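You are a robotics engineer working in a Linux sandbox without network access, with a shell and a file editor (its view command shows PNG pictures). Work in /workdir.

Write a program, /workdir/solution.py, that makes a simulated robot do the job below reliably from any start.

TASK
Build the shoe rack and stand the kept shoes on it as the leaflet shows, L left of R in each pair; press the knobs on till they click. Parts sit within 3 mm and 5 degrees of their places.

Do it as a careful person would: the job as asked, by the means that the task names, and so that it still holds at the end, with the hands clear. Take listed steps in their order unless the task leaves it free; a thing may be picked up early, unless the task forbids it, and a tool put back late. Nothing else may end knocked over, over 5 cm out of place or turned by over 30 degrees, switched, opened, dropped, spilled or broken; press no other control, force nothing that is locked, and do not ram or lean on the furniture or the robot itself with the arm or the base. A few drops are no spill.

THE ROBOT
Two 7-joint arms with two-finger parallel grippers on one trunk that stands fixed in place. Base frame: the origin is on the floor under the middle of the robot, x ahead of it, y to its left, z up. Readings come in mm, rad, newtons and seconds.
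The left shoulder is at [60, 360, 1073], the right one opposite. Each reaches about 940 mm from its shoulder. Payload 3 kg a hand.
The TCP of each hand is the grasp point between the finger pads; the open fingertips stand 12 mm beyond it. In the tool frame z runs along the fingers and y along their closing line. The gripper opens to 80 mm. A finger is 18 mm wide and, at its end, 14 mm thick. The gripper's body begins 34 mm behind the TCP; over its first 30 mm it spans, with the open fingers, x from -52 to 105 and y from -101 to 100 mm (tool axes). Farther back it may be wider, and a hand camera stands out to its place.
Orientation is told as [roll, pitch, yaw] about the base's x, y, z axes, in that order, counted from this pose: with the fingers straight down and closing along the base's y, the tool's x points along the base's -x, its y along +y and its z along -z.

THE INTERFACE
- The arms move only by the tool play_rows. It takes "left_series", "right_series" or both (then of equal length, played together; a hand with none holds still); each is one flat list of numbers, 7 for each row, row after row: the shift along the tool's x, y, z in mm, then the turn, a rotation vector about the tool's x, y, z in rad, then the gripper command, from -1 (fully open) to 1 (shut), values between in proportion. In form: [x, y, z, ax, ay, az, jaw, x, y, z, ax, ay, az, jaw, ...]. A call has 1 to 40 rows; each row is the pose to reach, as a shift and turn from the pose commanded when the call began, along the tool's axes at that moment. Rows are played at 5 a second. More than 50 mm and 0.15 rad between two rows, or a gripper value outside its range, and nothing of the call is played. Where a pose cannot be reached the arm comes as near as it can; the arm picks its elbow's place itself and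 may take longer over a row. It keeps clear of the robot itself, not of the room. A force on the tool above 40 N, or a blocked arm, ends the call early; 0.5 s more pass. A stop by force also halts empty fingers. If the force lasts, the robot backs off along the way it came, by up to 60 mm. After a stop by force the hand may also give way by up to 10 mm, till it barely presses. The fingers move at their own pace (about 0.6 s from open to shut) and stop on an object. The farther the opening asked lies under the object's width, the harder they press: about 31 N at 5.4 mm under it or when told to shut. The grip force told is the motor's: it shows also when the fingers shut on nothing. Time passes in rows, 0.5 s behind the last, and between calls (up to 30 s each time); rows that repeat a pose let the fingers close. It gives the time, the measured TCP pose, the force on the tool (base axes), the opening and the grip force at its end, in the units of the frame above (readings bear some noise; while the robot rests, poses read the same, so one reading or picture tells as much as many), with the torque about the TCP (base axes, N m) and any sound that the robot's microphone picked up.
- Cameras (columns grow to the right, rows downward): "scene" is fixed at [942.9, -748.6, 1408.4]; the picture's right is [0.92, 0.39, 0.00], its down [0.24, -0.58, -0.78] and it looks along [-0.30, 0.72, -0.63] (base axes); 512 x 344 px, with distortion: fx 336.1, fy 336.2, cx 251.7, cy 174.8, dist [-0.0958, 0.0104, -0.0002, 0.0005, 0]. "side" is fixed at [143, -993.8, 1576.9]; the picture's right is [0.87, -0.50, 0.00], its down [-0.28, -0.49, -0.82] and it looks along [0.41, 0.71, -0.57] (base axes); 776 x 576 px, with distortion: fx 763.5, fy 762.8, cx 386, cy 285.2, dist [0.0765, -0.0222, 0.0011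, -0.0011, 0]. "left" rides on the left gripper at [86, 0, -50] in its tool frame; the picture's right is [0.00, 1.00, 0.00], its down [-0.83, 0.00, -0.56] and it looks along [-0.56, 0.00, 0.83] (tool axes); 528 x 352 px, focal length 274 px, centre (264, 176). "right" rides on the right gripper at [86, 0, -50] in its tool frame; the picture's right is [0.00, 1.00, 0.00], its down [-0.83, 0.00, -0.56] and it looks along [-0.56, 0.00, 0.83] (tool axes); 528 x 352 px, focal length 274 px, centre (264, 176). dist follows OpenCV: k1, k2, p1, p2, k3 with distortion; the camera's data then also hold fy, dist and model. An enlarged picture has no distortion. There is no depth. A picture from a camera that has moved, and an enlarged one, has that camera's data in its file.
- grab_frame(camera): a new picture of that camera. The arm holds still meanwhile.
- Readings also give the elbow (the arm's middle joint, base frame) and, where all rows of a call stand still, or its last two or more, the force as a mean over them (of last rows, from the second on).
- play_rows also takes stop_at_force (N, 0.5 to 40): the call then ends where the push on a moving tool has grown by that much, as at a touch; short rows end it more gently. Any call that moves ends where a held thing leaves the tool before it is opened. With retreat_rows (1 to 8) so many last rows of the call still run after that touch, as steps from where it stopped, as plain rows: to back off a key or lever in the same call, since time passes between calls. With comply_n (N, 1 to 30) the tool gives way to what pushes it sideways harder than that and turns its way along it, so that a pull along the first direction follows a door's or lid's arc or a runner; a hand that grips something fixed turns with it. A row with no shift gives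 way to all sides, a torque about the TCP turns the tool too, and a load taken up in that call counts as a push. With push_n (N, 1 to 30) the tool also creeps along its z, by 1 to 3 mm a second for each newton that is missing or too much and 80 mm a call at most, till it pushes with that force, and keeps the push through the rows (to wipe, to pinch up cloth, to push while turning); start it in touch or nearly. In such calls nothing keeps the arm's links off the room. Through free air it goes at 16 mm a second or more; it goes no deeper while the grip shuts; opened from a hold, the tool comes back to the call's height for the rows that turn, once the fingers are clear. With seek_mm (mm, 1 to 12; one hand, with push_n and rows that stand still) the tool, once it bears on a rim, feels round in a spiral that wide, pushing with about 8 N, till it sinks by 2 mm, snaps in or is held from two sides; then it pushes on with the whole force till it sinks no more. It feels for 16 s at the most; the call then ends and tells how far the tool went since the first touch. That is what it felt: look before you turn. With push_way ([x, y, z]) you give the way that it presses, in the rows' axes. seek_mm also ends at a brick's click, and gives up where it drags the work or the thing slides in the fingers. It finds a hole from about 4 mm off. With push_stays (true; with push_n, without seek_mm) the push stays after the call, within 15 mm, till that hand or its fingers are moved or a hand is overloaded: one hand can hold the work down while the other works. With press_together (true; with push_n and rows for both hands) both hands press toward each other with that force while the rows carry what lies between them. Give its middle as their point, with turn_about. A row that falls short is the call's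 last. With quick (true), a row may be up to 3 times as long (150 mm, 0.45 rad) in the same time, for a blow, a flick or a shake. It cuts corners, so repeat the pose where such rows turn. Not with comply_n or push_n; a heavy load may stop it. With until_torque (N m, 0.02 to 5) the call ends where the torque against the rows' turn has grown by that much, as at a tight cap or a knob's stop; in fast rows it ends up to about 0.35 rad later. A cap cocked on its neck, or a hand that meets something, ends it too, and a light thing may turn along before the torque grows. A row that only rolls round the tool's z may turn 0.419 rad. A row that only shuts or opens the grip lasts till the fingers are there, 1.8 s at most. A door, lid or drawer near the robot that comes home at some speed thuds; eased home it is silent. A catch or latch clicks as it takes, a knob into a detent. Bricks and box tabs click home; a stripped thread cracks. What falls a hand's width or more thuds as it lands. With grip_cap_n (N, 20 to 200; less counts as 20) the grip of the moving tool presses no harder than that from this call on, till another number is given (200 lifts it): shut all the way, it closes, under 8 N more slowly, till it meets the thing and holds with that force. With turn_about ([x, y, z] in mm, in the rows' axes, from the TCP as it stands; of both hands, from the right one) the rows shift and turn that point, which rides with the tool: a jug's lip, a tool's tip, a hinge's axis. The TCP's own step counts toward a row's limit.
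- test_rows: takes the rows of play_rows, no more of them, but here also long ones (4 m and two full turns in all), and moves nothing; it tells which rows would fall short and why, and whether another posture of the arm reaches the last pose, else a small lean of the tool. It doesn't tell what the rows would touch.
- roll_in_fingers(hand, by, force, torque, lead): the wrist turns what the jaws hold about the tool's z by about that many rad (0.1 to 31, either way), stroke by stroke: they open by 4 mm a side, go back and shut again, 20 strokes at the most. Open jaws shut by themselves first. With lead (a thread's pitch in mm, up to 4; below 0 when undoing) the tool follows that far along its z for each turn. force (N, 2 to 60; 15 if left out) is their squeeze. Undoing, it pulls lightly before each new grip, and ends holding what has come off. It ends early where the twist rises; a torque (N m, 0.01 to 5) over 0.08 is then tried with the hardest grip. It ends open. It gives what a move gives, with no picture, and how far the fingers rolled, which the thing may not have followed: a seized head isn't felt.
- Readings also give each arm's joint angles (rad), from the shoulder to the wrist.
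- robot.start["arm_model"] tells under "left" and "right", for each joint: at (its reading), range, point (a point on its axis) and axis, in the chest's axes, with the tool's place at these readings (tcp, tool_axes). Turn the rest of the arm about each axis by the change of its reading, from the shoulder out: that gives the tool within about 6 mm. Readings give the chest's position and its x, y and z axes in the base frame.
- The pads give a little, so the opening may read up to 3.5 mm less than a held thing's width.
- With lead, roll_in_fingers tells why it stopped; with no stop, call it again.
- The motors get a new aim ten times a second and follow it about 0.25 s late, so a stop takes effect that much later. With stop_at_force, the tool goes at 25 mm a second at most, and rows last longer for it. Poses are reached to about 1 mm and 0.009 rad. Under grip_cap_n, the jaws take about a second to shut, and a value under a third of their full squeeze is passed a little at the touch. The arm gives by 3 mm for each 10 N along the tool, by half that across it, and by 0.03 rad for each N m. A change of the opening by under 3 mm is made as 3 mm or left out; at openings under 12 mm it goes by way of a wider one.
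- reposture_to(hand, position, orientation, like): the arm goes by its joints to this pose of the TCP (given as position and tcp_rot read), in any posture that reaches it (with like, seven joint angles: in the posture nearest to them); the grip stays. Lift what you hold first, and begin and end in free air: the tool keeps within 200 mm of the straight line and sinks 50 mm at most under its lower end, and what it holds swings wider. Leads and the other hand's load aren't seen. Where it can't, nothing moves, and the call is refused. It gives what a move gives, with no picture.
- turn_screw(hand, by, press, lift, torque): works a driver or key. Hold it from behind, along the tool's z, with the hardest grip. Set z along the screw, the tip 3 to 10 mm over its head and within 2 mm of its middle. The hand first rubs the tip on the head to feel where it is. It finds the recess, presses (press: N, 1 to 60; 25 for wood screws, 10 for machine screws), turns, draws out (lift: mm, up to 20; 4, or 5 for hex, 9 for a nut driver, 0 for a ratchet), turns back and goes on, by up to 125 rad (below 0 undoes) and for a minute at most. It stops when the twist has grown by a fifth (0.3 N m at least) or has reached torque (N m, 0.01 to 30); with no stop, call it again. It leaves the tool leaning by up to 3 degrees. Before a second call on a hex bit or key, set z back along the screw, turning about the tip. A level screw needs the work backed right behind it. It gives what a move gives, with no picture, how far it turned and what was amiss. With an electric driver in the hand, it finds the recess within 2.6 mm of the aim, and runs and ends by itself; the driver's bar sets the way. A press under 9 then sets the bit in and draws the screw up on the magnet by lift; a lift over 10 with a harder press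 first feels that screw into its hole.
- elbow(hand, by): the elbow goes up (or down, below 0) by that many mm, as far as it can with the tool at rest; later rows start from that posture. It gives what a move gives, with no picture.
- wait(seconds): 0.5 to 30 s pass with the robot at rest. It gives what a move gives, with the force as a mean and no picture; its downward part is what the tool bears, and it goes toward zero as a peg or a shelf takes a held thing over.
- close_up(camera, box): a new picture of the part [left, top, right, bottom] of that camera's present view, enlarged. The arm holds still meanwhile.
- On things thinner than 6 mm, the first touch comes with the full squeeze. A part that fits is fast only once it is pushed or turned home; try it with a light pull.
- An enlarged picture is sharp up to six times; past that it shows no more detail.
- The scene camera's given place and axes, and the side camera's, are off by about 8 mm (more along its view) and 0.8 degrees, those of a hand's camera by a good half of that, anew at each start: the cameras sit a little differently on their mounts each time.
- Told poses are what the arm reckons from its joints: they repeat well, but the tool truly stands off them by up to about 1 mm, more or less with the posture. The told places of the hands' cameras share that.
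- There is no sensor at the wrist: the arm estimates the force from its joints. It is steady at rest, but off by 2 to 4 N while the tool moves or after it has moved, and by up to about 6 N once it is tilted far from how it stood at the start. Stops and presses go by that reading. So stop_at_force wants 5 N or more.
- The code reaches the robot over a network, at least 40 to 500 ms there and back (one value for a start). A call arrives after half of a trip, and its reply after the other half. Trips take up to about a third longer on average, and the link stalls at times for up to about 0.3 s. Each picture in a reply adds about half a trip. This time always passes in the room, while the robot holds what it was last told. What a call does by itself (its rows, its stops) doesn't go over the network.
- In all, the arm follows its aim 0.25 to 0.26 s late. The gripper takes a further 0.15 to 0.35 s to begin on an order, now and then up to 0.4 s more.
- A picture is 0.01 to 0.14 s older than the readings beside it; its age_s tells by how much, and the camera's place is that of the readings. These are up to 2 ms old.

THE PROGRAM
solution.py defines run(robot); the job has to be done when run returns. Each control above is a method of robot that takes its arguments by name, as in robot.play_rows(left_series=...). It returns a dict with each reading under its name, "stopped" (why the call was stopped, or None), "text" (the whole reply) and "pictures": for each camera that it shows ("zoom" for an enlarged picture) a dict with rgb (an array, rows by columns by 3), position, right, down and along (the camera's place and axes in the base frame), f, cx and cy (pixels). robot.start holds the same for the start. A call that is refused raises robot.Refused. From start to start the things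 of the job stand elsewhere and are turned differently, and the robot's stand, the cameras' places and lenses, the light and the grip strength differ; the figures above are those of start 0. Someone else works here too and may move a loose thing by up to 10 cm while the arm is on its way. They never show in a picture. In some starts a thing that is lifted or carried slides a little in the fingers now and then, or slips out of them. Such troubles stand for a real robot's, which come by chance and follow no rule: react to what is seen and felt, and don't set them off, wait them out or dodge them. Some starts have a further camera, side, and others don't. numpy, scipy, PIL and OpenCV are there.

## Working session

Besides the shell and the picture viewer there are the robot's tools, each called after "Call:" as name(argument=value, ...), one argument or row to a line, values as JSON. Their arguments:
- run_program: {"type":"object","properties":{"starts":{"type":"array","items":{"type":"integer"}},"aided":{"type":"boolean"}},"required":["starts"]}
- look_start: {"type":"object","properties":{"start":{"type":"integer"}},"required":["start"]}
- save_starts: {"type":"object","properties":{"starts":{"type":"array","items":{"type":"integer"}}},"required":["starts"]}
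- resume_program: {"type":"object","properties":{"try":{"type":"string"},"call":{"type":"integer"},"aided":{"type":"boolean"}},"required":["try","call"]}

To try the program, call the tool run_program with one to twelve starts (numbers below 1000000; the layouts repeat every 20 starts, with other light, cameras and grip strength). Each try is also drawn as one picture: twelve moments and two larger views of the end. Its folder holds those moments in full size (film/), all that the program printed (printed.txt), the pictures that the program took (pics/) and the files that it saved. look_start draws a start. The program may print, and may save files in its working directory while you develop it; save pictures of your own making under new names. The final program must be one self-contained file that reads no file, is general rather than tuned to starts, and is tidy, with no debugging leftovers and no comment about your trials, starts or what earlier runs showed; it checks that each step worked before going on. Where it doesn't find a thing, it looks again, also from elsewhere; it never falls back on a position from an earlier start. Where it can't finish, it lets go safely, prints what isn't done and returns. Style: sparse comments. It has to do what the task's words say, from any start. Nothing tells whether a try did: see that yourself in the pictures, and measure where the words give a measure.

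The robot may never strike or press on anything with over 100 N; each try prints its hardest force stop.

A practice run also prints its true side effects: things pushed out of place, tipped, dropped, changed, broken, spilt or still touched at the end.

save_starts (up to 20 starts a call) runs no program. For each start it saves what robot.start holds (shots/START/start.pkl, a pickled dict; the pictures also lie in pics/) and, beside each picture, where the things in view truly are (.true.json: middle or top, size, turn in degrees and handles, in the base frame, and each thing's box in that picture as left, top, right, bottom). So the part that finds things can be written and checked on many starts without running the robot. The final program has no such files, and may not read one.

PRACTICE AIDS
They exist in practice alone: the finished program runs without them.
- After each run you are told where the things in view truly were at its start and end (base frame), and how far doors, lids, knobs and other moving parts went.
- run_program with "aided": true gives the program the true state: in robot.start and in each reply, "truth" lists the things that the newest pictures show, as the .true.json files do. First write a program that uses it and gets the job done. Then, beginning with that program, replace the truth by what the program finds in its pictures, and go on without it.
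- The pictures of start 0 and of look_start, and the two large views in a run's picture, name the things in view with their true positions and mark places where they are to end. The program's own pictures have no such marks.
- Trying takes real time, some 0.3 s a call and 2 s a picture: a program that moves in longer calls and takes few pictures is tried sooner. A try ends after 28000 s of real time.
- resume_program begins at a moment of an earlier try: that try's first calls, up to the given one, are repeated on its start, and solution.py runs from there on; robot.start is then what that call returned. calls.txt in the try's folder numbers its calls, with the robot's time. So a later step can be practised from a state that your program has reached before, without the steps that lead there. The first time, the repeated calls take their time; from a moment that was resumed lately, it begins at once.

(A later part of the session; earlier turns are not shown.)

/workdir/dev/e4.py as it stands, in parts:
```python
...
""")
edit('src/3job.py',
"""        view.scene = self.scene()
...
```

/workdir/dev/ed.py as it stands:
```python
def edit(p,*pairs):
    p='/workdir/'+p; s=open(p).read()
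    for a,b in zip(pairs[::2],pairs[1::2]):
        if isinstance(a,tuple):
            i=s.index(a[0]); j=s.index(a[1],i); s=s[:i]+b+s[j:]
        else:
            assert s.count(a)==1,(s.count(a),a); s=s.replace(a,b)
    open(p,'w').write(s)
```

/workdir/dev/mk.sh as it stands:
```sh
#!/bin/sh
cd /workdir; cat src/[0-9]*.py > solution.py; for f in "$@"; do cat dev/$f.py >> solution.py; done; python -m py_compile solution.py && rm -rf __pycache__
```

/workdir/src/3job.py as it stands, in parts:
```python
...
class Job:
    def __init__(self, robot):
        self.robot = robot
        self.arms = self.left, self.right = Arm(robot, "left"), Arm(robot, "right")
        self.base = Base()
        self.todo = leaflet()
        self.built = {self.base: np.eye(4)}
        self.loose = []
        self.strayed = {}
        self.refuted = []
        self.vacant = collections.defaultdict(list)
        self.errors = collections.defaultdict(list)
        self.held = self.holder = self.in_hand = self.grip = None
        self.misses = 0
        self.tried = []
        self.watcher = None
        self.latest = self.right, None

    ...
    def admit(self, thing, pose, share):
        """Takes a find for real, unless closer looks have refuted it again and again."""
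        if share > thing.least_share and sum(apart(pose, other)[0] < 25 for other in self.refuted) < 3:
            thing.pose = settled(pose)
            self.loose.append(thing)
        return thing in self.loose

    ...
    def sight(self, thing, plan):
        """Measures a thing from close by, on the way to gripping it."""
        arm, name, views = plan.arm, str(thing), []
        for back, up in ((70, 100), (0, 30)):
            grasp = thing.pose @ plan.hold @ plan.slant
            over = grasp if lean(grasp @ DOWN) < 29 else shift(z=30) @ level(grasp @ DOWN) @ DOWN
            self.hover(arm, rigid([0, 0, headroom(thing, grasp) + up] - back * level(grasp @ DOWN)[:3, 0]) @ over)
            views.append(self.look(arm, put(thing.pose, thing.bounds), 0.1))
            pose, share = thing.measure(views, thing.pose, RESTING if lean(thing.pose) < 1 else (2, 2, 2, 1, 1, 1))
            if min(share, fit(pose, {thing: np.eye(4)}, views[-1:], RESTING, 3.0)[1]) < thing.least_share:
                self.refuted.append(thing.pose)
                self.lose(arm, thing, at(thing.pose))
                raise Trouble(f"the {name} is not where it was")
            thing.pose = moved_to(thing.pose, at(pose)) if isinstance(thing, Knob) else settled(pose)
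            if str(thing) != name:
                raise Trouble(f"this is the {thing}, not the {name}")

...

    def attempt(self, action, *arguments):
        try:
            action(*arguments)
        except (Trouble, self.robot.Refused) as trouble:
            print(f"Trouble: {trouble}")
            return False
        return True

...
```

```bash
cd /workdir && python - <<'E'
import sys; sys.path.insert(0,'dev')
from ed import edit
edit('src/3job.py',
'''        self.refuted = []
''','''        self.refuted = collections.defaultdict(list)
''',
'''for other in self.refuted) < 3:''','''for other in self.refuted[thing.kind]) < 3:''',
'''self.refuted.append(thing.pose)''','''self.refuted[thing.kind].append(thing.pose)''')
E
dev/mk.sh dbg; awk 'length>120' src/*.py; OMP_NUM_THREADS=1 timeout 280 python dev/fake.py 5 2>&1 | grep -v '!!' | uniq -c | tail -6 | cut -c1-160
```

```text
      3 Trouble: the post is not where it was
      1 layout 5 errors 0 1 1 1 1 1 1 1 1 2 2 2 1 2 2 349 calls 106 pics 43 s
```

Call:
run_program(
  starts=[164,165,166,167,168,169,170,171,180,181,182,179],
  aided=true,
)

```text
start 164: the program ran to its end; ended at 948 s after 447 calls; force stops 0; side effects: none; picture: runs/043_start164/film.png
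truly, at the start (base frame, mm): shoe rack base middle [699.0, 69.0, 757.0], turned -90.0 degrees; slatted rack shelf middle [710.0, 480.0, 751.0], turned 105.0 degrees; rack post middle [544.0, 280.0, 823.0], turned -88.0 degrees; rack post middle [619.0, 283.0, 823.0], turned -88.0 degrees; rack post middle [694.0, 286.0, 823.0], turned -88.0 degrees; rack post middle [769.0, 288.0, 823.0], turned -88.0 degrees; toddler boot middle [745.0, -343.0, 784.0], turned -86.0 degrees; toddler boot middle [584.0, -176.0, 784.0], turned -93.0 degrees; toddler strap shoe middle [583.0, -260.0, 767.0], turned -87.0 degrees; toddler strap shoe middle [746.0, -177.0, 767.0], turned -92.0 degrees; toddler trainer middle [583.0, -343.0, 774.0], turned -94.0 degrees; toddler trainer middle [745.0, -260.0, 774.0], turned -88.0 degrees; rack knob middle [548.0, 122.0, 756.0], turned 90.0 degrees; rack knob middle [547.0, 68.0, 756.0], turned 90.0 degrees; rack knob middle [547.0, 14.0, 756.0], turned 90.0 degrees; rack knob middle [547.0, -40.0, 756.0], turned 90.0 degrees
truly, at the end (base frame, mm): shoe rack base middle [699.0, 69.0, 757.0], turned -90.0 degrees; slatted rack shelf middle [699.0, 69.0, 890.0], turned 0.0 degrees; rack post middle [768.0, -78.0, 835.0], turned -90.0 degrees; rack post middle [767.0, 216.0, 835.0], turned -180.0 degrees; rack post middle [632.0, -79.0, 835.0], turned -180.0 degrees; rack post middle [631.0, 215.0, 835.0], turned -90.0 degrees; toddler boot middle [698.0, 101.0, 801.0], turned -89.0 degrees; toddler boot middle [698.0, 37.0, 801.0], turned -90.0 degrees; toddler strap shoe middle [698.0, 168.0, 911.0], turned -89.0 degrees; toddler strap shoe middle [698.0, 105.0, 911.0], turned -90.0 degrees; toddler trainer middle [700.0, 33.0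, 918.0], turned -90.0 degrees; toddler trainer middle [699.0, -30.0, 918.0], turned -90.0 degrees; rack knob middle [767.0, 216.0, 914.0], turned 58.0 degrees; rack knob middle [631.0, 215.0, 914.0], turned 26.0 degrees; rack knob middle [632.0, -79.0, 914.0], turned 28.0 degrees; rack knob middle [768.0, -78.0, 914.0], turned 124.0 degrees

start 165: the program ran to its end; ended at 825 s after 375 calls; force stops 0; side effects: none; picture: runs/043_start165/film.png
truly, at the start (base frame, mm): shoe rack base middle [685.0, 49.0, 757.0], turned -89.0 degrees; slatted rack shelf middle [676.0, 472.0, 751.0], turned -114.0 degrees; rack post middle [490.0, 287.0, 823.0], turned -90.0 degrees; rack post middle [565.0, 287.0, 823.0], turned -90.0 degrees; rack post middle [640.0, 287.0, 823.0], turned -90.0 degrees; rack post middle [715.0, 287.0, 823.0], turned -90.0 degrees; toddler boot middle [669.0, -345.0, 784.0], turned -85.0 degrees; toddler boot middle [504.0, -181.0, 784.0], turned -92.0 degrees; toddler strap shoe middle [506.0, -265.0, 767.0], turned -86.0 degrees; toddler strap shoe middle [666.0, -179.0, 767.0], turned -91.0 degrees; toddler trainer middle [507.0, -348.0, 774.0], turned -93.0 degrees; toddler trainer middle [668.0, -262.0, 774.0], turned -87.0 degrees; rack knob middle [502.0, 147.0, 756.0], turned 88.0 degrees; rack knob middle [500.0, 93.0, 756.0], turned 88.0 degrees; rack knob middle [498.0, 39.0, 756.0], turned 88.0 degrees; rack knob middle [495.0, -15.0, 756.0], turned 88.0 degrees
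truly, at the end (base frame, mm): shoe rack base middle [685.0, 49.0, 757.0], turned -89.0 degrees; slatted rack shelf middle [685.0, 49.0, 890.0], turned -179.0 degrees; rack post middle [756.0, -97.0, 835.0], turned -90.0 degrees; rack post middle [752.0, 197.0, 835.0], turned -179.0 degrees; rack post middle [620.0, -99.0, 835.0], turned -179.0 degrees; rack post middle [616.0, 195.0, 835.0], turned -89.0 degrees; toddler boot middle [684.0, 80.0, 801.0], turned -89.0 degrees; toddler boot middle [686.0, 18.0, 801.0], turned -89.0 degrees; toddler strap shoe middle [684.0, 147.0, 911.0], turned -89.0 degrees; toddler strap shoe middle [686.0, 84.0, 911.0], turned -88.0 degrees; toddler trainer middle [687.0, 13.0, 918.0], turned -90.0 degrees; toddler trainer middle [688.0, -49.0, 918.0], turned -89.0 degrees; rack knob middle [752.0, 197.0, 914.0], turned 63.0 degrees; rack knob middle [616.0, 195.0, 914.0], turned 63.0 degrees; rack knob middle [620.0, -99.0, 914.0], turned 56.0 degrees; rack knob middle [756.0, -97.0, 914.0], turned 55.0 degrees

start 166: the program ran to its end; ended at 788 s after 354 calls; force stops 0; side effects: none; picture: runs/043_start166/film.png
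truly, at the start (base frame, mm): shoe rack base middle [586.0, 100.0, 757.0], turned -91.0 degrees; slatted rack shelf middle [521.0, 493.0, 751.0], turned -100.0 degrees; rack post middle [417.0, 333.0, 823.0], turned -94.0 degrees; rack post middle [492.0, 329.0, 823.0], turned -94.0 degrees; rack post middle [567.0, 324.0, 823.0], turned -94.0 degrees; rack post middle [642.0, 320.0, 823.0], turned -94.0 degrees; toddler boot middle [587.0, -299.0, 784.0], turned -88.0 degrees; toddler boot middle [430.0, -127.0, 784.0], turned -95.0 degrees; toddler strap shoe middle [427.0, -211.0, 767.0], turned -89.0 degrees; toddler strap shoe middle [592.0, -132.0, 767.0], turned -94.0 degrees; toddler trainer middle [425.0, -294.0, 774.0], turned -96.0 degrees; toddler trainer middle [589.0, -215.0, 774.0], turned -90.0 degrees; rack knob middle [430.0, 200.0, 756.0], turned 81.0 degrees; rack knob middle [422.0, 146.0, 756.0], turned 81.0 degrees; rack knob middle [414.0, 93.0, 756.0], turned 81.0 degrees; rack knob middle [405.0, 40.0, 756.0], turned 81.0 degrees
truly, at the end (base frame, mm): shoe rack base middle [586.0, 100.0, 757.0], turned -91.0 degrees; slatted rack shelf middle [585.0, 100.0, 890.0], turned 179.0 degrees; rack post middle [651.0, -48.0, 835.0], turned 179.0 degrees; rack post middle [657.0, 246.0, 835.0], turned 179.0 degrees; rack post middle [515.0, -46.0, 835.0], turned 179.0 degrees; rack post middle [521.0, 248.0, 835.0], turned -91.0 degrees; toddler boot middle [586.0, 131.0, 801.0], turned -91.0 degrees; toddler boot middle [586.0, 67.0, 801.0], turned -91.0 degrees; toddler strap shoe middle [587.0, 198.0, 911.0], turned -90.0 degrees; toddler strap shoe middle [587.0, 135.0, 911.0], turned -90.0 degrees; toddler trainer middle [587.0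, 64.0, 918.0], turned -94.0 degrees; toddler trainer middle [585.0, 2.0, 918.0], turned -92.0 degrees; rack knob middle [657.0, 246.0, 914.0], turned 20.0 degrees; rack knob middle [521.0, 248.0, 914.0], turned 51.0 degrees; rack knob middle [515.0, -46.0, 914.0], turned 11.0 degrees; rack knob middle [651.0, -48.0, 914.0], turned 21.0 degrees

start 167: the program ran to its end; ended at 953 s after 439 calls; force stops 0; side effects: none; picture: runs/043_start167/film.png
truly, at the start (base frame, mm): shoe rack base middle [672.0, 49.0, 757.0], turned -89.0 degrees; slatted rack shelf middle [654.0, 493.0, 751.0], turned 118.0 degrees; rack post middle [511.0, 268.0, 823.0], turned -87.0 degrees; rack post middle [586.0, 272.0, 823.0], turned -87.0 degrees; rack post middle [661.0, 277.0, 823.0], turned -87.0 degrees; rack post middle [736.0, 281.0, 823.0], turned -87.0 degrees; toddler boot middle [689.0, -353.0, 784.0], turned -86.0 degrees; toddler boot middle [527.0, -187.0, 784.0], turned -93.0 degrees; toddler strap shoe middle [527.0, -270.0, 767.0], turned -87.0 degrees; toddler strap shoe middle [689.0, -187.0, 767.0], turned -92.0 degrees; toddler trainer middle [527.0, -353.0, 774.0], turned -94.0 degrees; toddler trainer middle [689.0, -270.0, 774.0], turned -88.0 degrees; rack knob middle [517.0, 159.0, 756.0], turned 86.0 degrees; rack knob middle [513.0, 105.0, 756.0], turned 86.0 degrees; rack knob middle [509.0, 51.0, 756.0], turned 86.0 degrees; rack knob middle [505.0, -3.0, 756.0], turned 86.0 degrees
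truly, at the end (base frame, mm): shoe rack base middle [672.0, 49.0, 757.0], turned -89.0 degrees; slatted rack shelf middle [671.0, 49.0, 890.0], turned 1.0 degrees; rack post middle [742.0, -97.0, 835.0], turned -89.0 degrees; rack post middle [738.0, 197.0, 835.0], turned -179.0 degrees; rack post middle [606.0, -99.0, 835.0], turned -180.0 degrees; rack post middle [602.0, 195.0, 835.0], turned -89.0 degrees; toddler boot middle [671.0, 80.0, 801.0], turned -89.0 degrees; toddler boot middle [672.0, 18.0, 801.0], turned -88.0 degrees; toddler strap shoe middle [672.0, 147.0, 911.0], turned -89.0 degrees; toddler strap shoe middle [671.0, 84.0, 911.0], turned -89.0 degrees; toddler trainer middle [671.0, 14.0, 918.0], turned -89.0 degrees; toddler trainer middle [673.0, -48.0, 918.0], turned -90.0 degrees; rack knob middle [738.0, 197.0, 914.0], turned 54.0 degrees; rack knob middle [606.0, -99.0, 914.0], turned 20.0 degrees; rack knob middle [602.0, 195.0, 914.0], turned 51.0 degrees; rack knob middle [742.0, -97.0, 914.0], turned 111.0 degrees

start 168: the program ran to its end; ended at 818 s after 385 calls; force stops 0; side effects: none; picture: runs/043_start168/film.png
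truly, at the start (base frame, mm): shoe rack base middle [712.0, 105.0, 757.0], turned -84.0 degrees; slatted rack shelf middle [677.0, 522.0, 751.0], turned 105.0 degrees; rack post middle [532.0, 326.0, 823.0], turned -89.0 degrees; rack post middle [607.0, 327.0, 823.0], turned -89.0 degrees; rack post middle [682.0, 328.0, 823.0], turned -89.0 degrees; rack post middle [757.0, 329.0, 823.0], turned -89.0 degrees; toddler boot middle [739.0, -303.0, 784.0], turned -86.0 degrees; toddler boot middle [577.0, -136.0, 784.0], turned -93.0 degrees; toddler strap shoe middle [577.0, -220.0, 767.0], turned -87.0 degrees; toddler strap shoe middle [739.0, -136.0, 767.0], turned -92.0 degrees; toddler trainer middle [577.0, -303.0, 774.0], turned -94.0 degrees; toddler trainer middle [739.0, -219.0, 774.0], turned -88.0 degrees; rack knob middle [529.0, 146.0, 756.0], turned 87.0 degrees; rack knob middle [526.0, 92.0, 756.0], turned 87.0 degrees; rack knob middle [524.0, 38.0, 756.0], turned 87.0 degrees; rack knob middle [521.0, -16.0, 756.0], turned 87.0 degrees
truly, at the end (base frame, mm): shoe rack base middle [712.0, 105.0, 757.0], turned -84.0 degrees; slatted rack shelf middle [712.0, 105.0, 890.0], turned 6.0 degrees; rack post middle [796.0, -34.0, 835.0], turned -83.0 degrees; rack post middle [763.0, 258.0, 835.0], turned -174.0 degrees; rack post middle [661.0, -49.0, 835.0], turned -174.0 degrees; rack post middle [628.0, 243.0, 835.0], turned -83.0 degrees; toddler boot middle [708.0, 136.0, 801.0], turned -84.0 degrees; toddler boot middle [716.0, 73.0, 801.0], turned -84.0 degrees; toddler strap shoe middle [701.0, 202.0, 911.0], turned -83.0 degrees; toddler strap shoe middle [709.0, 139.0, 911.0], turned -83.0 degrees; toddler trainer middle [717.0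, 71.0, 918.0], turned -85.0 degrees; toddler trainer middle [724.0, 8.0, 918.0], turned -84.0 degrees; rack knob middle [763.0, 258.0, 914.0], turned 62.0 degrees; rack knob middle [628.0, 243.0, 914.0], turned 150.0 degrees; rack knob middle [661.0, -49.0, 914.0], turned 87.0 degrees; rack knob middle [796.0, -33.0, 914.0], turned 36.0 degrees

start 169: the program ran to its end; ended at 1093 s after 444 calls; force stops 0; side effects: none; picture: runs/043_start169/film.png
truly, at the start (base frame, mm): shoe rack base middle [705.0, 58.0, 757.0], turned -96.0 degrees; slatted rack shelf middle [610.0, 502.0, 751.0], turned 29.0 degrees; rack post middle [552.0, 276.0, 823.0], turned -90.0 degrees; rack post middle [627.0, 276.0, 823.0], turned -90.0 degrees; rack post middle [702.0, 276.0, 823.0], turned -90.0 degrees; rack post middle [777.0, 275.0, 823.0], turned -90.0 degrees; toddler boot middle [738.0, -353.0, 784.0], turned -88.0 degrees; toddler boot middle [582.0, -181.0, 784.0], turned -95.0 degrees; toddler strap shoe middle [579.0, -264.0, 767.0], turned -89.0 degrees; toddler strap shoe middle [744.0, -186.0, 767.0], turned -94.0 degrees; toddler trainer middle [576.0, -347.0, 774.0], turned -96.0 degrees; toddler trainer middle [741.0, -269.0, 774.0], turned -90.0 degrees; rack knob middle [517.0, 110.0, 756.0], turned 87.0 degrees; rack knob middle [515.0, 56.0, 756.0], turned 87.0 degrees; rack knob middle [512.0, 2.0, 756.0], turned 87.0 degrees; rack knob middle [509.0, -52.0, 756.0], turned 87.0 degrees
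truly, at the end (base frame, mm): shoe rack base middle [705.0, 58.0, 757.0], turned -96.0 degrees; slatted rack shelf middle [705.0, 58.0, 890.0], turned -6.0 degrees; rack post middle [757.0, -95.0, 835.0], turned -96.0 degrees; rack post middle [789.0, 197.0, 835.0], turned 174.0 degrees; rack post middle [622.0, -81.0, 835.0], turned 174.0 degrees; rack post middle [654.0, 212.0, 835.0], turned -96.0 degrees; toddler boot middle [707.0, 90.0, 801.0], turned -97.0 degrees; toddler boot middle [700.0, 27.0, 801.0], turned -97.0 degrees; toddler strap shoe middle [716.0, 155.0, 911.0], turned -96.0 degrees; toddler strap shoe middle [709.0, 92.0, 911.0], turned -97.0 degrees; toddler trainer middle [701.0, 23.0, 918.0], turned -96.0 degrees; toddler trainer middle [695.0, -39.0, 918.0], turned -96.0 degrees; rack knob middle [789.0, 197.0, 914.0], turned 83.0 degrees; rack knob middle [654.0, 211.0, 914.0], turned 78.0 degrees; rack knob middle [622.0, -81.0, 914.0], turned 39.0 degrees; rack knob middle [757.0, -95.0, 914.0], turned 107.0 degrees

start 170: the program ran to its end; ended at 862 s after 369 calls; force stops 0; side effects: none; picture: runs/043_start170/film.png
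truly, at the start (base frame, mm): shoe rack base middle [705.0, 47.0, 757.0], turned -90.0 degrees; slatted rack shelf middle [648.0, 497.0, 751.0], turned -15.0 degrees; rack post middle [560.0, 261.0, 823.0], turned -88.0 degrees; rack post middle [635.0, 264.0, 823.0], turned -88.0 degrees; rack post middle [710.0, 266.0, 823.0], turned -88.0 degrees; rack post middle [785.0, 268.0, 823.0], turned -88.0 degrees; toddler boot middle [739.0, -353.0, 784.0], turned -86.0 degrees; toddler boot middle [577.0, -187.0, 784.0], turned -93.0 degrees; toddler strap shoe middle [577.0, -270.0, 767.0], turned -87.0 degrees; toddler strap shoe middle [739.0, -187.0, 767.0], turned -92.0 degrees; toddler trainer middle [577.0, -353.0, 774.0], turned -94.0 degrees; toddler trainer middle [739.0, -270.0, 774.0], turned -88.0 degrees; rack knob middle [529.0, 84.0, 756.0], turned 92.0 degrees; rack knob middle [531.0, 30.0, 756.0], turned 92.0 degrees; rack knob middle [532.0, -24.0, 756.0], turned 92.0 degrees; rack knob middle [534.0, -78.0, 756.0], turned 92.0 degrees
truly, at the end (base frame, mm): shoe rack base middle [705.0, 47.0, 757.0], turned -90.0 degrees; slatted rack shelf middle [704.0, 47.0, 890.0], turned 0.0 degrees; rack post middle [772.0, -100.0, 835.0], turned -91.0 degrees; rack post middle [774.0, 194.0, 835.0], turned -180.0 degrees; rack post middle [636.0, -99.0, 835.0], turned 180.0 degrees; rack post middle [638.0, 195.0, 835.0], turned -90.0 degrees; toddler boot middle [705.0, 78.0, 801.0], turned -90.0 degrees; toddler boot middle [704.0, 16.0, 801.0], turned -90.0 degrees; toddler strap shoe middle [706.0, 145.0, 911.0], turned -91.0 degrees; toddler strap shoe middle [705.0, 82.0, 911.0], turned -89.0 degrees; toddler trainer middle [704.0, 12.0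, 918.0], turned -90.0 degrees; toddler trainer middle [703.0, -51.0, 918.0], turned -90.0 degrees; rack knob middle [774.0, 194.0, 914.0], turned 59.0 degrees; rack knob middle [638.0, 195.0, 914.0], turned 58.0 degrees; rack knob middle [636.0, -99.0, 914.0], turned 33.0 degrees; rack knob middle [772.0, -100.0, 914.0], turned 117.0 degrees

start 171: the program ran to its end; ended at 958 s after 401 calls; force stops 0; side effects: none; picture: runs/043_start171/film.png
truly, at the start (base frame, mm): shoe rack base middle [623.0, -57.0, 757.0], turned -96.0 degrees; slatted rack shelf middle [578.0, 340.0, 751.0], turned 98.0 degrees; rack post middle [438.0, 183.0, 823.0], turned -88.0 degrees; rack post middle [513.0, 186.0, 823.0], turned -88.0 degrees; rack post middle [588.0, 189.0, 823.0], turned -88.0 degrees; rack post middle [663.0, 193.0, 823.0], turned -88.0 degrees; toddler boot middle [626.0, -457.0, 784.0], turned -86.0 degrees; toddler boot middle [465.0, -289.0, 784.0], turned -93.0 degrees; toddler strap shoe middle [465.0, -373.0, 767.0], turned -87.0 degrees; toddler strap shoe middle [627.0, -290.0, 767.0], turned -92.0 degrees; toddler trainer middle [464.0, -456.0, 774.0], turned -94.0 degrees; toddler trainer middle [627.0, -373.0, 774.0], turned -88.0 degrees; rack knob middle [434.0, 15.0, 756.0], turned 88.0 degrees; rack knob middle [432.0, -39.0, 756.0], turned 88.0 degrees; rack knob middle [431.0, -93.0, 756.0], turned 88.0 degrees; rack knob middle [429.0, -147.0, 756.0], turned 88.0 degrees
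truly, at the end (base frame, mm): shoe rack base middle [623.0, -57.0, 757.0], turned -96.0 degrees; slatted rack shelf middle [623.0, -57.0, 890.0], turned -6.0 degrees; rack post middle [676.0, -210.0, 835.0], turned -96.0 degrees; rack post middle [705.0, 83.0, 835.0], turned -96.0 degrees; rack post middle [541.0, -196.0, 835.0], turned 174.0 degrees; rack post middle [570.0, 96.0, 835.0], turned -96.0 degrees; toddler boot middle [624.0, -26.0, 801.0], turned -94.0 degrees; toddler boot middle [620.0, -89.0, 801.0], turned -95.0 degrees; toddler strap shoe middle [634.0, 40.0, 911.0], turned -96.0 degrees; toddler strap shoe middle [626.0, -20.0, 911.0], turned -93.0 degrees; toddler trainer middle [619.0, -93.0, 918.0], turned -95.0 degrees; toddler trainer middle [613.0, -154.0, 918.0], turned -96.0 degrees; rack knob middle [705.0, 83.0, 914.0], turned 105.0 degrees; rack knob middle [570.0, 96.0, 914.0], turned 50.0 degrees; rack knob middle [541.0, -196.0, 914.0], turned 114.0 degrees; rack knob middle [676.0, -210.0, 914.0], turned 110.0 degrees

start 180: the program ran to its end; ended at 1040 s after 437 calls; force stops 0; side effects: none; picture: runs/043_start180/film.png
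truly, at the start (base frame, mm): shoe rack base middle [789.0, 9.0, 757.0], turned -92.0 degrees; slatted rack shelf middle [745.0, 428.0, 751.0], turned 59.0 degrees; rack post middle [618.0, 214.0, 823.0], turned -87.0 degrees; rack post middle [692.0, 217.0, 823.0], turned -87.0 degrees; rack post middle [767.0, 221.0, 823.0], turned -87.0 degrees; rack post middle [842.0, 225.0, 823.0], turned -87.0 degrees; toddler boot middle [791.0, -397.0, 784.0], turned -87.0 degrees; toddler boot middle [633.0, -227.0, 784.0], turned -94.0 degrees; toddler strap shoe middle [623.0, -303.0, 767.0], turned 91.0 degrees; toddler strap shoe middle [795.0, -230.0, 767.0], turned -93.0 degrees; toddler trainer middle [629.0, -394.0, 774.0], turned -95.0 degrees; toddler trainer middle [793.0, -313.0, 774.0], turned -89.0 degrees; rack knob middle [601.0, 47.0, 756.0], turned 93.0 degrees; rack knob middle [605.0, -7.0, 756.0], turned 93.0 degrees; rack knob middle [608.0, -60.0, 756.0], turned 93.0 degrees; rack knob middle [611.0, -114.0, 756.0], turned 93.0 degrees
truly, at the end (base frame, mm): shoe rack base middle [789.0, 9.0, 757.0], turned -92.0 degrees; slatted rack shelf middle [789.0, 9.0, 890.0], turned -2.0 degrees; rack post middle [853.0, -140.0, 835.0], turned 178.0 degrees; rack post middle [862.0, 154.0, 835.0], turned -92.0 degrees; rack post middle [717.0, -136.0, 835.0], turned -92.0 degrees; rack post middle [726.0, 158.0, 835.0], turned -92.0 degrees; toddler boot middle [790.0, 41.0, 801.0], turned -91.0 degrees; toddler boot middle [787.0, -22.0, 801.0], turned -91.0 degrees; toddler strap shoe middle [793.0, 106.0, 911.0], turned -91.0 degrees; toddler strap shoe middle [791.0, 45.0, 911.0], turned -91.0 degrees; toddler trainer middle [789.0, -26.0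, 918.0], turned -92.0 degrees; toddler trainer middle [787.0, -89.0, 918.0], turned -92.0 degrees; rack knob middle [862.0, 154.0, 914.0], turned 150.0 degrees; rack knob middle [726.0, 158.0, 914.0], turned 91.0 degrees; rack knob middle [717.0, -136.0, 914.0], turned 119.0 degrees; rack knob middle [853.0, -140.0, 914.0], turned 65.0 degrees

start 181: the program ran to its end; ended at 896 s after 436 calls; force stops 0; side effects: none; picture: runs/043_start181/film.png
truly, at the start (base frame, mm): shoe rack base middle [656.0, 51.0, 757.0], turned -90.0 degrees; slatted rack shelf middle [629.0, 494.0, 751.0], turned 124.0 degrees; rack post middle [487.0, 262.0, 823.0], turned -89.0 degrees; rack post middle [562.0, 263.0, 823.0], turned -89.0 degrees; rack post middle [637.0, 265.0, 823.0], turned -89.0 degrees; rack post middle [712.0, 267.0, 823.0], turned -89.0 degrees; toddler boot middle [685.0, -346.0, 784.0], turned -86.0 degrees; toddler boot middle [523.0, -179.0, 784.0], turned -93.0 degrees; toddler strap shoe middle [523.0, -263.0, 767.0], turned -87.0 degrees; toddler strap shoe middle [685.0, -179.0, 767.0], turned -92.0 degrees; toddler trainer middle [523.0, -346.0, 774.0], turned -94.0 degrees; toddler trainer middle [685.0, -262.0, 774.0], turned -88.0 degrees; rack knob middle [499.0, 97.0, 756.0], turned 81.0 degrees; rack knob middle [491.0, 44.0, 756.0], turned 81.0 degrees; rack knob middle [483.0, -10.0, 756.0], turned 81.0 degrees; rack knob middle [475.0, -63.0, 756.0], turned 81.0 degrees
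truly, at the end (base frame, mm): shoe rack base middle [656.0, 51.0, 757.0], turned -90.0 degrees; slatted rack shelf middle [656.0, 51.0, 890.0], turned 0.0 degrees; rack post middle [725.0, -95.0, 835.0], turned -90.0 degrees; rack post middle [723.0, 199.0, 835.0], turned -180.0 degrees; rack post middle [589.0, -96.0, 835.0], turned -179.0 degrees; rack post middle [587.0, 198.0, 835.0], turned -89.0 degrees; toddler boot middle [656.0, 83.0, 801.0], turned -89.0 degrees; toddler boot middle [656.0, 20.0, 801.0], turned -89.0 degrees; toddler strap shoe middle [657.0, 149.0, 911.0], turned -90.0 degrees; toddler strap shoe middle [655.0, 87.0, 911.0], turned -89.0 degrees; toddler trainer middle [658.0, 16.0, 918.0], turned -90.0 degrees; toddler trainer middle [656.0, -46.0, 918.0], turned -90.0 degrees; rack knob middle [723.0, 199.0, 914.0], turned 50.0 degrees; rack knob middle [587.0, 198.0, 914.0], turned 41.0 degrees; rack knob middle [589.0, -96.0, 914.0], turned 112.0 degrees; rack knob middle [725.0, -95.0, 914.0], turned 93.0 degrees

start 182: the program ran to its end; ended at 858 s after 408 calls; force stops 0; side effects: none; picture: runs/043_start182/film.png
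truly, at the start (base frame, mm): shoe rack base middle [744.0, 13.0, 757.0], turned -90.0 degrees; slatted rack shelf middle [724.0, 378.0, 751.0], turned -92.0 degrees; rack post middle [604.0, 226.0, 823.0], turned -89.0 degrees; rack post middle [679.0, 227.0, 823.0], turned -89.0 degrees; rack post middle [754.0, 229.0, 823.0], turned -89.0 degrees; rack post middle [829.0, 230.0, 823.0], turned -89.0 degrees; toddler boot middle [791.0, -404.0, 784.0], turned -88.0 degrees; toddler boot middle [636.0, -231.0, 784.0], turned -95.0 degrees; toddler strap shoe middle [633.0, -315.0, 767.0], turned -89.0 degrees; toddler strap shoe middle [791.0, -227.0, 767.0], turned 103.0 degrees; toddler trainer middle [629.0, -398.0, 774.0], turned -96.0 degrees; toddler trainer middle [794.0, -321.0, 774.0], turned -90.0 degrees; rack knob middle [592.0, 85.0, 756.0], turned 91.0 degrees; rack knob middle [593.0, 31.0, 756.0], turned 91.0 degrees; rack knob middle [594.0, -23.0, 756.0], turned 91.0 degrees; rack knob middle [595.0, -77.0, 756.0], turned 91.0 degrees
truly, at the end (base frame, mm): shoe rack base middle [744.0, 13.0, 757.0], turned -90.0 degrees; slatted rack shelf middle [744.0, 13.0, 890.0], turned 180.0 degrees; rack post middle [812.0, -134.0, 835.0], turned 180.0 degrees; rack post middle [813.0, 160.0, 835.0], turned -90.0 degrees; rack post middle [676.0, -134.0, 835.0], turned 180.0 degrees; rack post middle [677.0, 160.0, 835.0], turned -91.0 degrees; toddler boot middle [744.0, 44.0, 801.0], turned -90.0 degrees; toddler boot middle [743.0, -19.0, 801.0], turned -90.0 degrees; toddler strap shoe middle [744.0, 111.0, 911.0], turned -90.0 degrees; toddler strap shoe middle [745.0, 48.0, 911.0], turned -90.0 degrees; toddler trainer middle [745.0,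 -23.0, 918.0], turned -90.0 degrees; toddler trainer middle [744.0, -86.0, 918.0], turned -90.0 degrees; rack knob middle [813.0, 160.0, 914.0], turned 64.0 degrees; rack knob middle [677.0, 160.0, 914.0], turned 20.0 degrees; rack knob middle [676.0, -134.0, 914.0], turned 125.0 degrees; rack knob middle [812.0, -134.0, 914.0], turned 118.0 degrees

start 179: the program ran to its end; ended at 830 s after 354 calls; force stops 0; side effects: none; picture: runs/043_start179/film.png
truly, at the start (base frame, mm): shoe rack base middle [744.0, -44.0, 757.0], turned -87.0 degrees; slatted rack shelf middle [756.0, 379.0, 751.0], turned -81.0 degrees; rack post middle [577.0, 166.0, 823.0], turned -86.0 degrees; rack post middle [651.0, 172.0, 823.0], turned -86.0 degrees; rack post middle [726.0, 177.0, 823.0], turned -86.0 degrees; rack post middle [801.0, 183.0, 823.0], turned -86.0 degrees; toddler boot middle [782.0, -448.0, 784.0], turned -86.0 degrees; toddler boot middle [620.0, -281.0, 784.0], turned -93.0 degrees; toddler strap shoe middle [620.0, -365.0, 767.0], turned -87.0 degrees; toddler strap shoe middle [784.0, -263.0, 767.0], turned -96.0 degrees; toddler trainer middle [620.0, -448.0, 774.0], turned -94.0 degrees; toddler trainer middle [782.0, -364.0, 774.0], turned -88.0 degrees; rack knob middle [581.0, 23.0, 756.0], turned 83.0 degrees; rack knob middle [574.0, -31.0, 756.0], turned 83.0 degrees; rack knob middle [568.0, -84.0, 756.0], turned 83.0 degrees; rack knob middle [562.0, -138.0, 756.0], turned 83.0 degrees
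truly, at the end (base frame, mm): shoe rack base middle [744.0, -44.0, 757.0], turned -87.0 degrees; slatted rack shelf middle [744.0, -45.0, 890.0], turned -177.0 degrees; rack post middle [820.0, -187.0, 835.0], turned -175.0 degrees; rack post middle [804.0, 106.0, 835.0], turned -87.0 degrees; rack post middle [684.0, -195.0, 835.0], turned -177.0 degrees; rack post middle [668.0, 99.0, 835.0], turned -86.0 degrees; toddler boot middle [742.0, -14.0, 801.0], turned -87.0 degrees; toddler boot middle [745.0, -76.0, 801.0], turned -86.0 degrees; toddler strap shoe middle [740.0, 54.0, 911.0], turned -87.0 degrees; toddler strap shoe middle [742.0, -9.0, 911.0], turned -87.0 degrees; toddler trainer middle [747.0, -80.0, 918.0], turned -87.0 degrees; toddler trainer middle [749.0, -143.0, 918.0], turned -87.0 degrees; rack knob middle [804.0, 106.0, 914.0], turned 79.0 degrees; rack knob middle [668.0, 99.0, 914.0], turned 146.0 degrees; rack knob middle [684.0, -195.0, 914.0], turned 119.0 degrees; rack knob middle [820.0, -187.0, 914.0], turned 42.0 degrees
```

```bash
cd /workdir; dev/pr 043 | cut -c1-330; python dev/acc.py 043 | tail -6; python dev/t50.py 043 | awk -F'|' 'NF>2'
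```

```text
164: 202 shelf did not go down on posts;
165:
166:
167: 250 fingers met something over knob;
168: 329 strap shoe R is not where it was;
169: 338 knob needs another grip where it is now; 388 strap shoe R is not where it was;
170: 329 trainer L is not where it was;
171: 252 knob needs another grip where it is now;+
179:
180: 333 fingers met something over strap shoe L;
181: 265 knob needs another grip where it is now;
182: 172 OUT; 357 no grip took strap shoe R straight to its place;
boot-31.5 [-0.4, -0.15, 0.33] [0.75, 0.64, 0.62] 1.7
boot31.5 [-0.61, -0.22, 0.33] [0.64, 0.59, 0.75] 2.3
strap shoe35.5 [0.11, -0.2, 0.67] [0.8, 0.81, 0.94] 1.8
strap shoe98.5 [0.44, -0.58, 0.25] [0.83, 0.43, 0.6] 1.8
trainer-35.5 [0.63, 0.01, -0.33] [1.09, 0.6, 0.94] 2.1
trainer-98.5 [0.23, 0.51, -0.17] [0.97, 0.7, 0.37] 2.1
043_start169 boot L r47/38 0,84 -2.7 -0.7 0.3 | l47/36 0,-97 -2.5 -1.5 -0.8 | l47/34 0,-97 -1.6 1.2 -0.6
043_start169 boot R l47/39 0,-96 -2.5 -1.3 -1.6 | l47/37 0,-97 -2.4 -0.1 -1.3 | l47/37 0,-96 -2.0 0.6 -1.0
043_start171 trainer R r36/38 0,-5 2.0 -0.3 3.0 | r36/37 0,-5 1.8 -1.2 -0.2 | r36/37 0,-5 -0.2 -0.1 0.3
```

```bash
cd /workdir && python - <<'E'
import sys; sys.path.insert(0,'dev')
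from ed import edit
edit('src/3job.py',
'''    def attempt(self, action, *arguments):
        try:
            action(*arguments)
        except (Trouble, self.robot.Refused) as trouble:
''','''    def attempt(self, action, *arguments):
        """Whether an action went through, with no trouble, refused call or picture that could not be used."""
        try:
            action(*arguments)
        except (Trouble, self.robot.Refused, ValueError, cv2.error) as trouble:
''')
E
dev/mk.sh; awk 'length>120' solution.py; grep -n "print(\|open(\|truth\|DEBUG\|pickle" solution.py; grep -n "#" solution.py | cut -c1-130; python -m pyflakes solution.py 2>&1 | head; wc -l solution.py; md5sum solution.py
```

```text
1529:            print(f"Not done: the {shoe} is not seen in its place")
1595:            print(f"Trouble: {trouble}")
1615:            print("Not done:", ", ".join(str(step.like) for step in self.todo) or "the last check")
23:# ---------------------------------------------------------------- geometry
110:# ---------------------------------------------------------------- pictures
327:# ---------------------------------------------------------------- arms
507:# ---------------------------------------------------------------- things
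509:# How far a fit may stray from what is expected: mm along x, y, z and degrees about them
513:# Where the fingers take a thing, in which directions, what they then read and how far the tool may lean
746:    # hue, how far it may stray, least saturation, and the mix of red, green and blue that shows the outline best
867:    # Slices of a left upper: height, heel end, toe end, half width at either end, bend, roundness, rise of the ends
990:# ---------------------------------------------------------------- the job
1044:    # ------------------------------------------------------------ moving about
1100:    # ------------------------------------------------------------ looking
1277:    # ------------------------------------------------------------ choosing a grip
1324:    # ------------------------------------------------------------ taking and letting go
1401:    # ------------------------------------------------------------ fitting
python3.13: No module named pyflakes
1619 solution.py
047d53b16c3ba4fd914bd377931b7df1  solution.py
```

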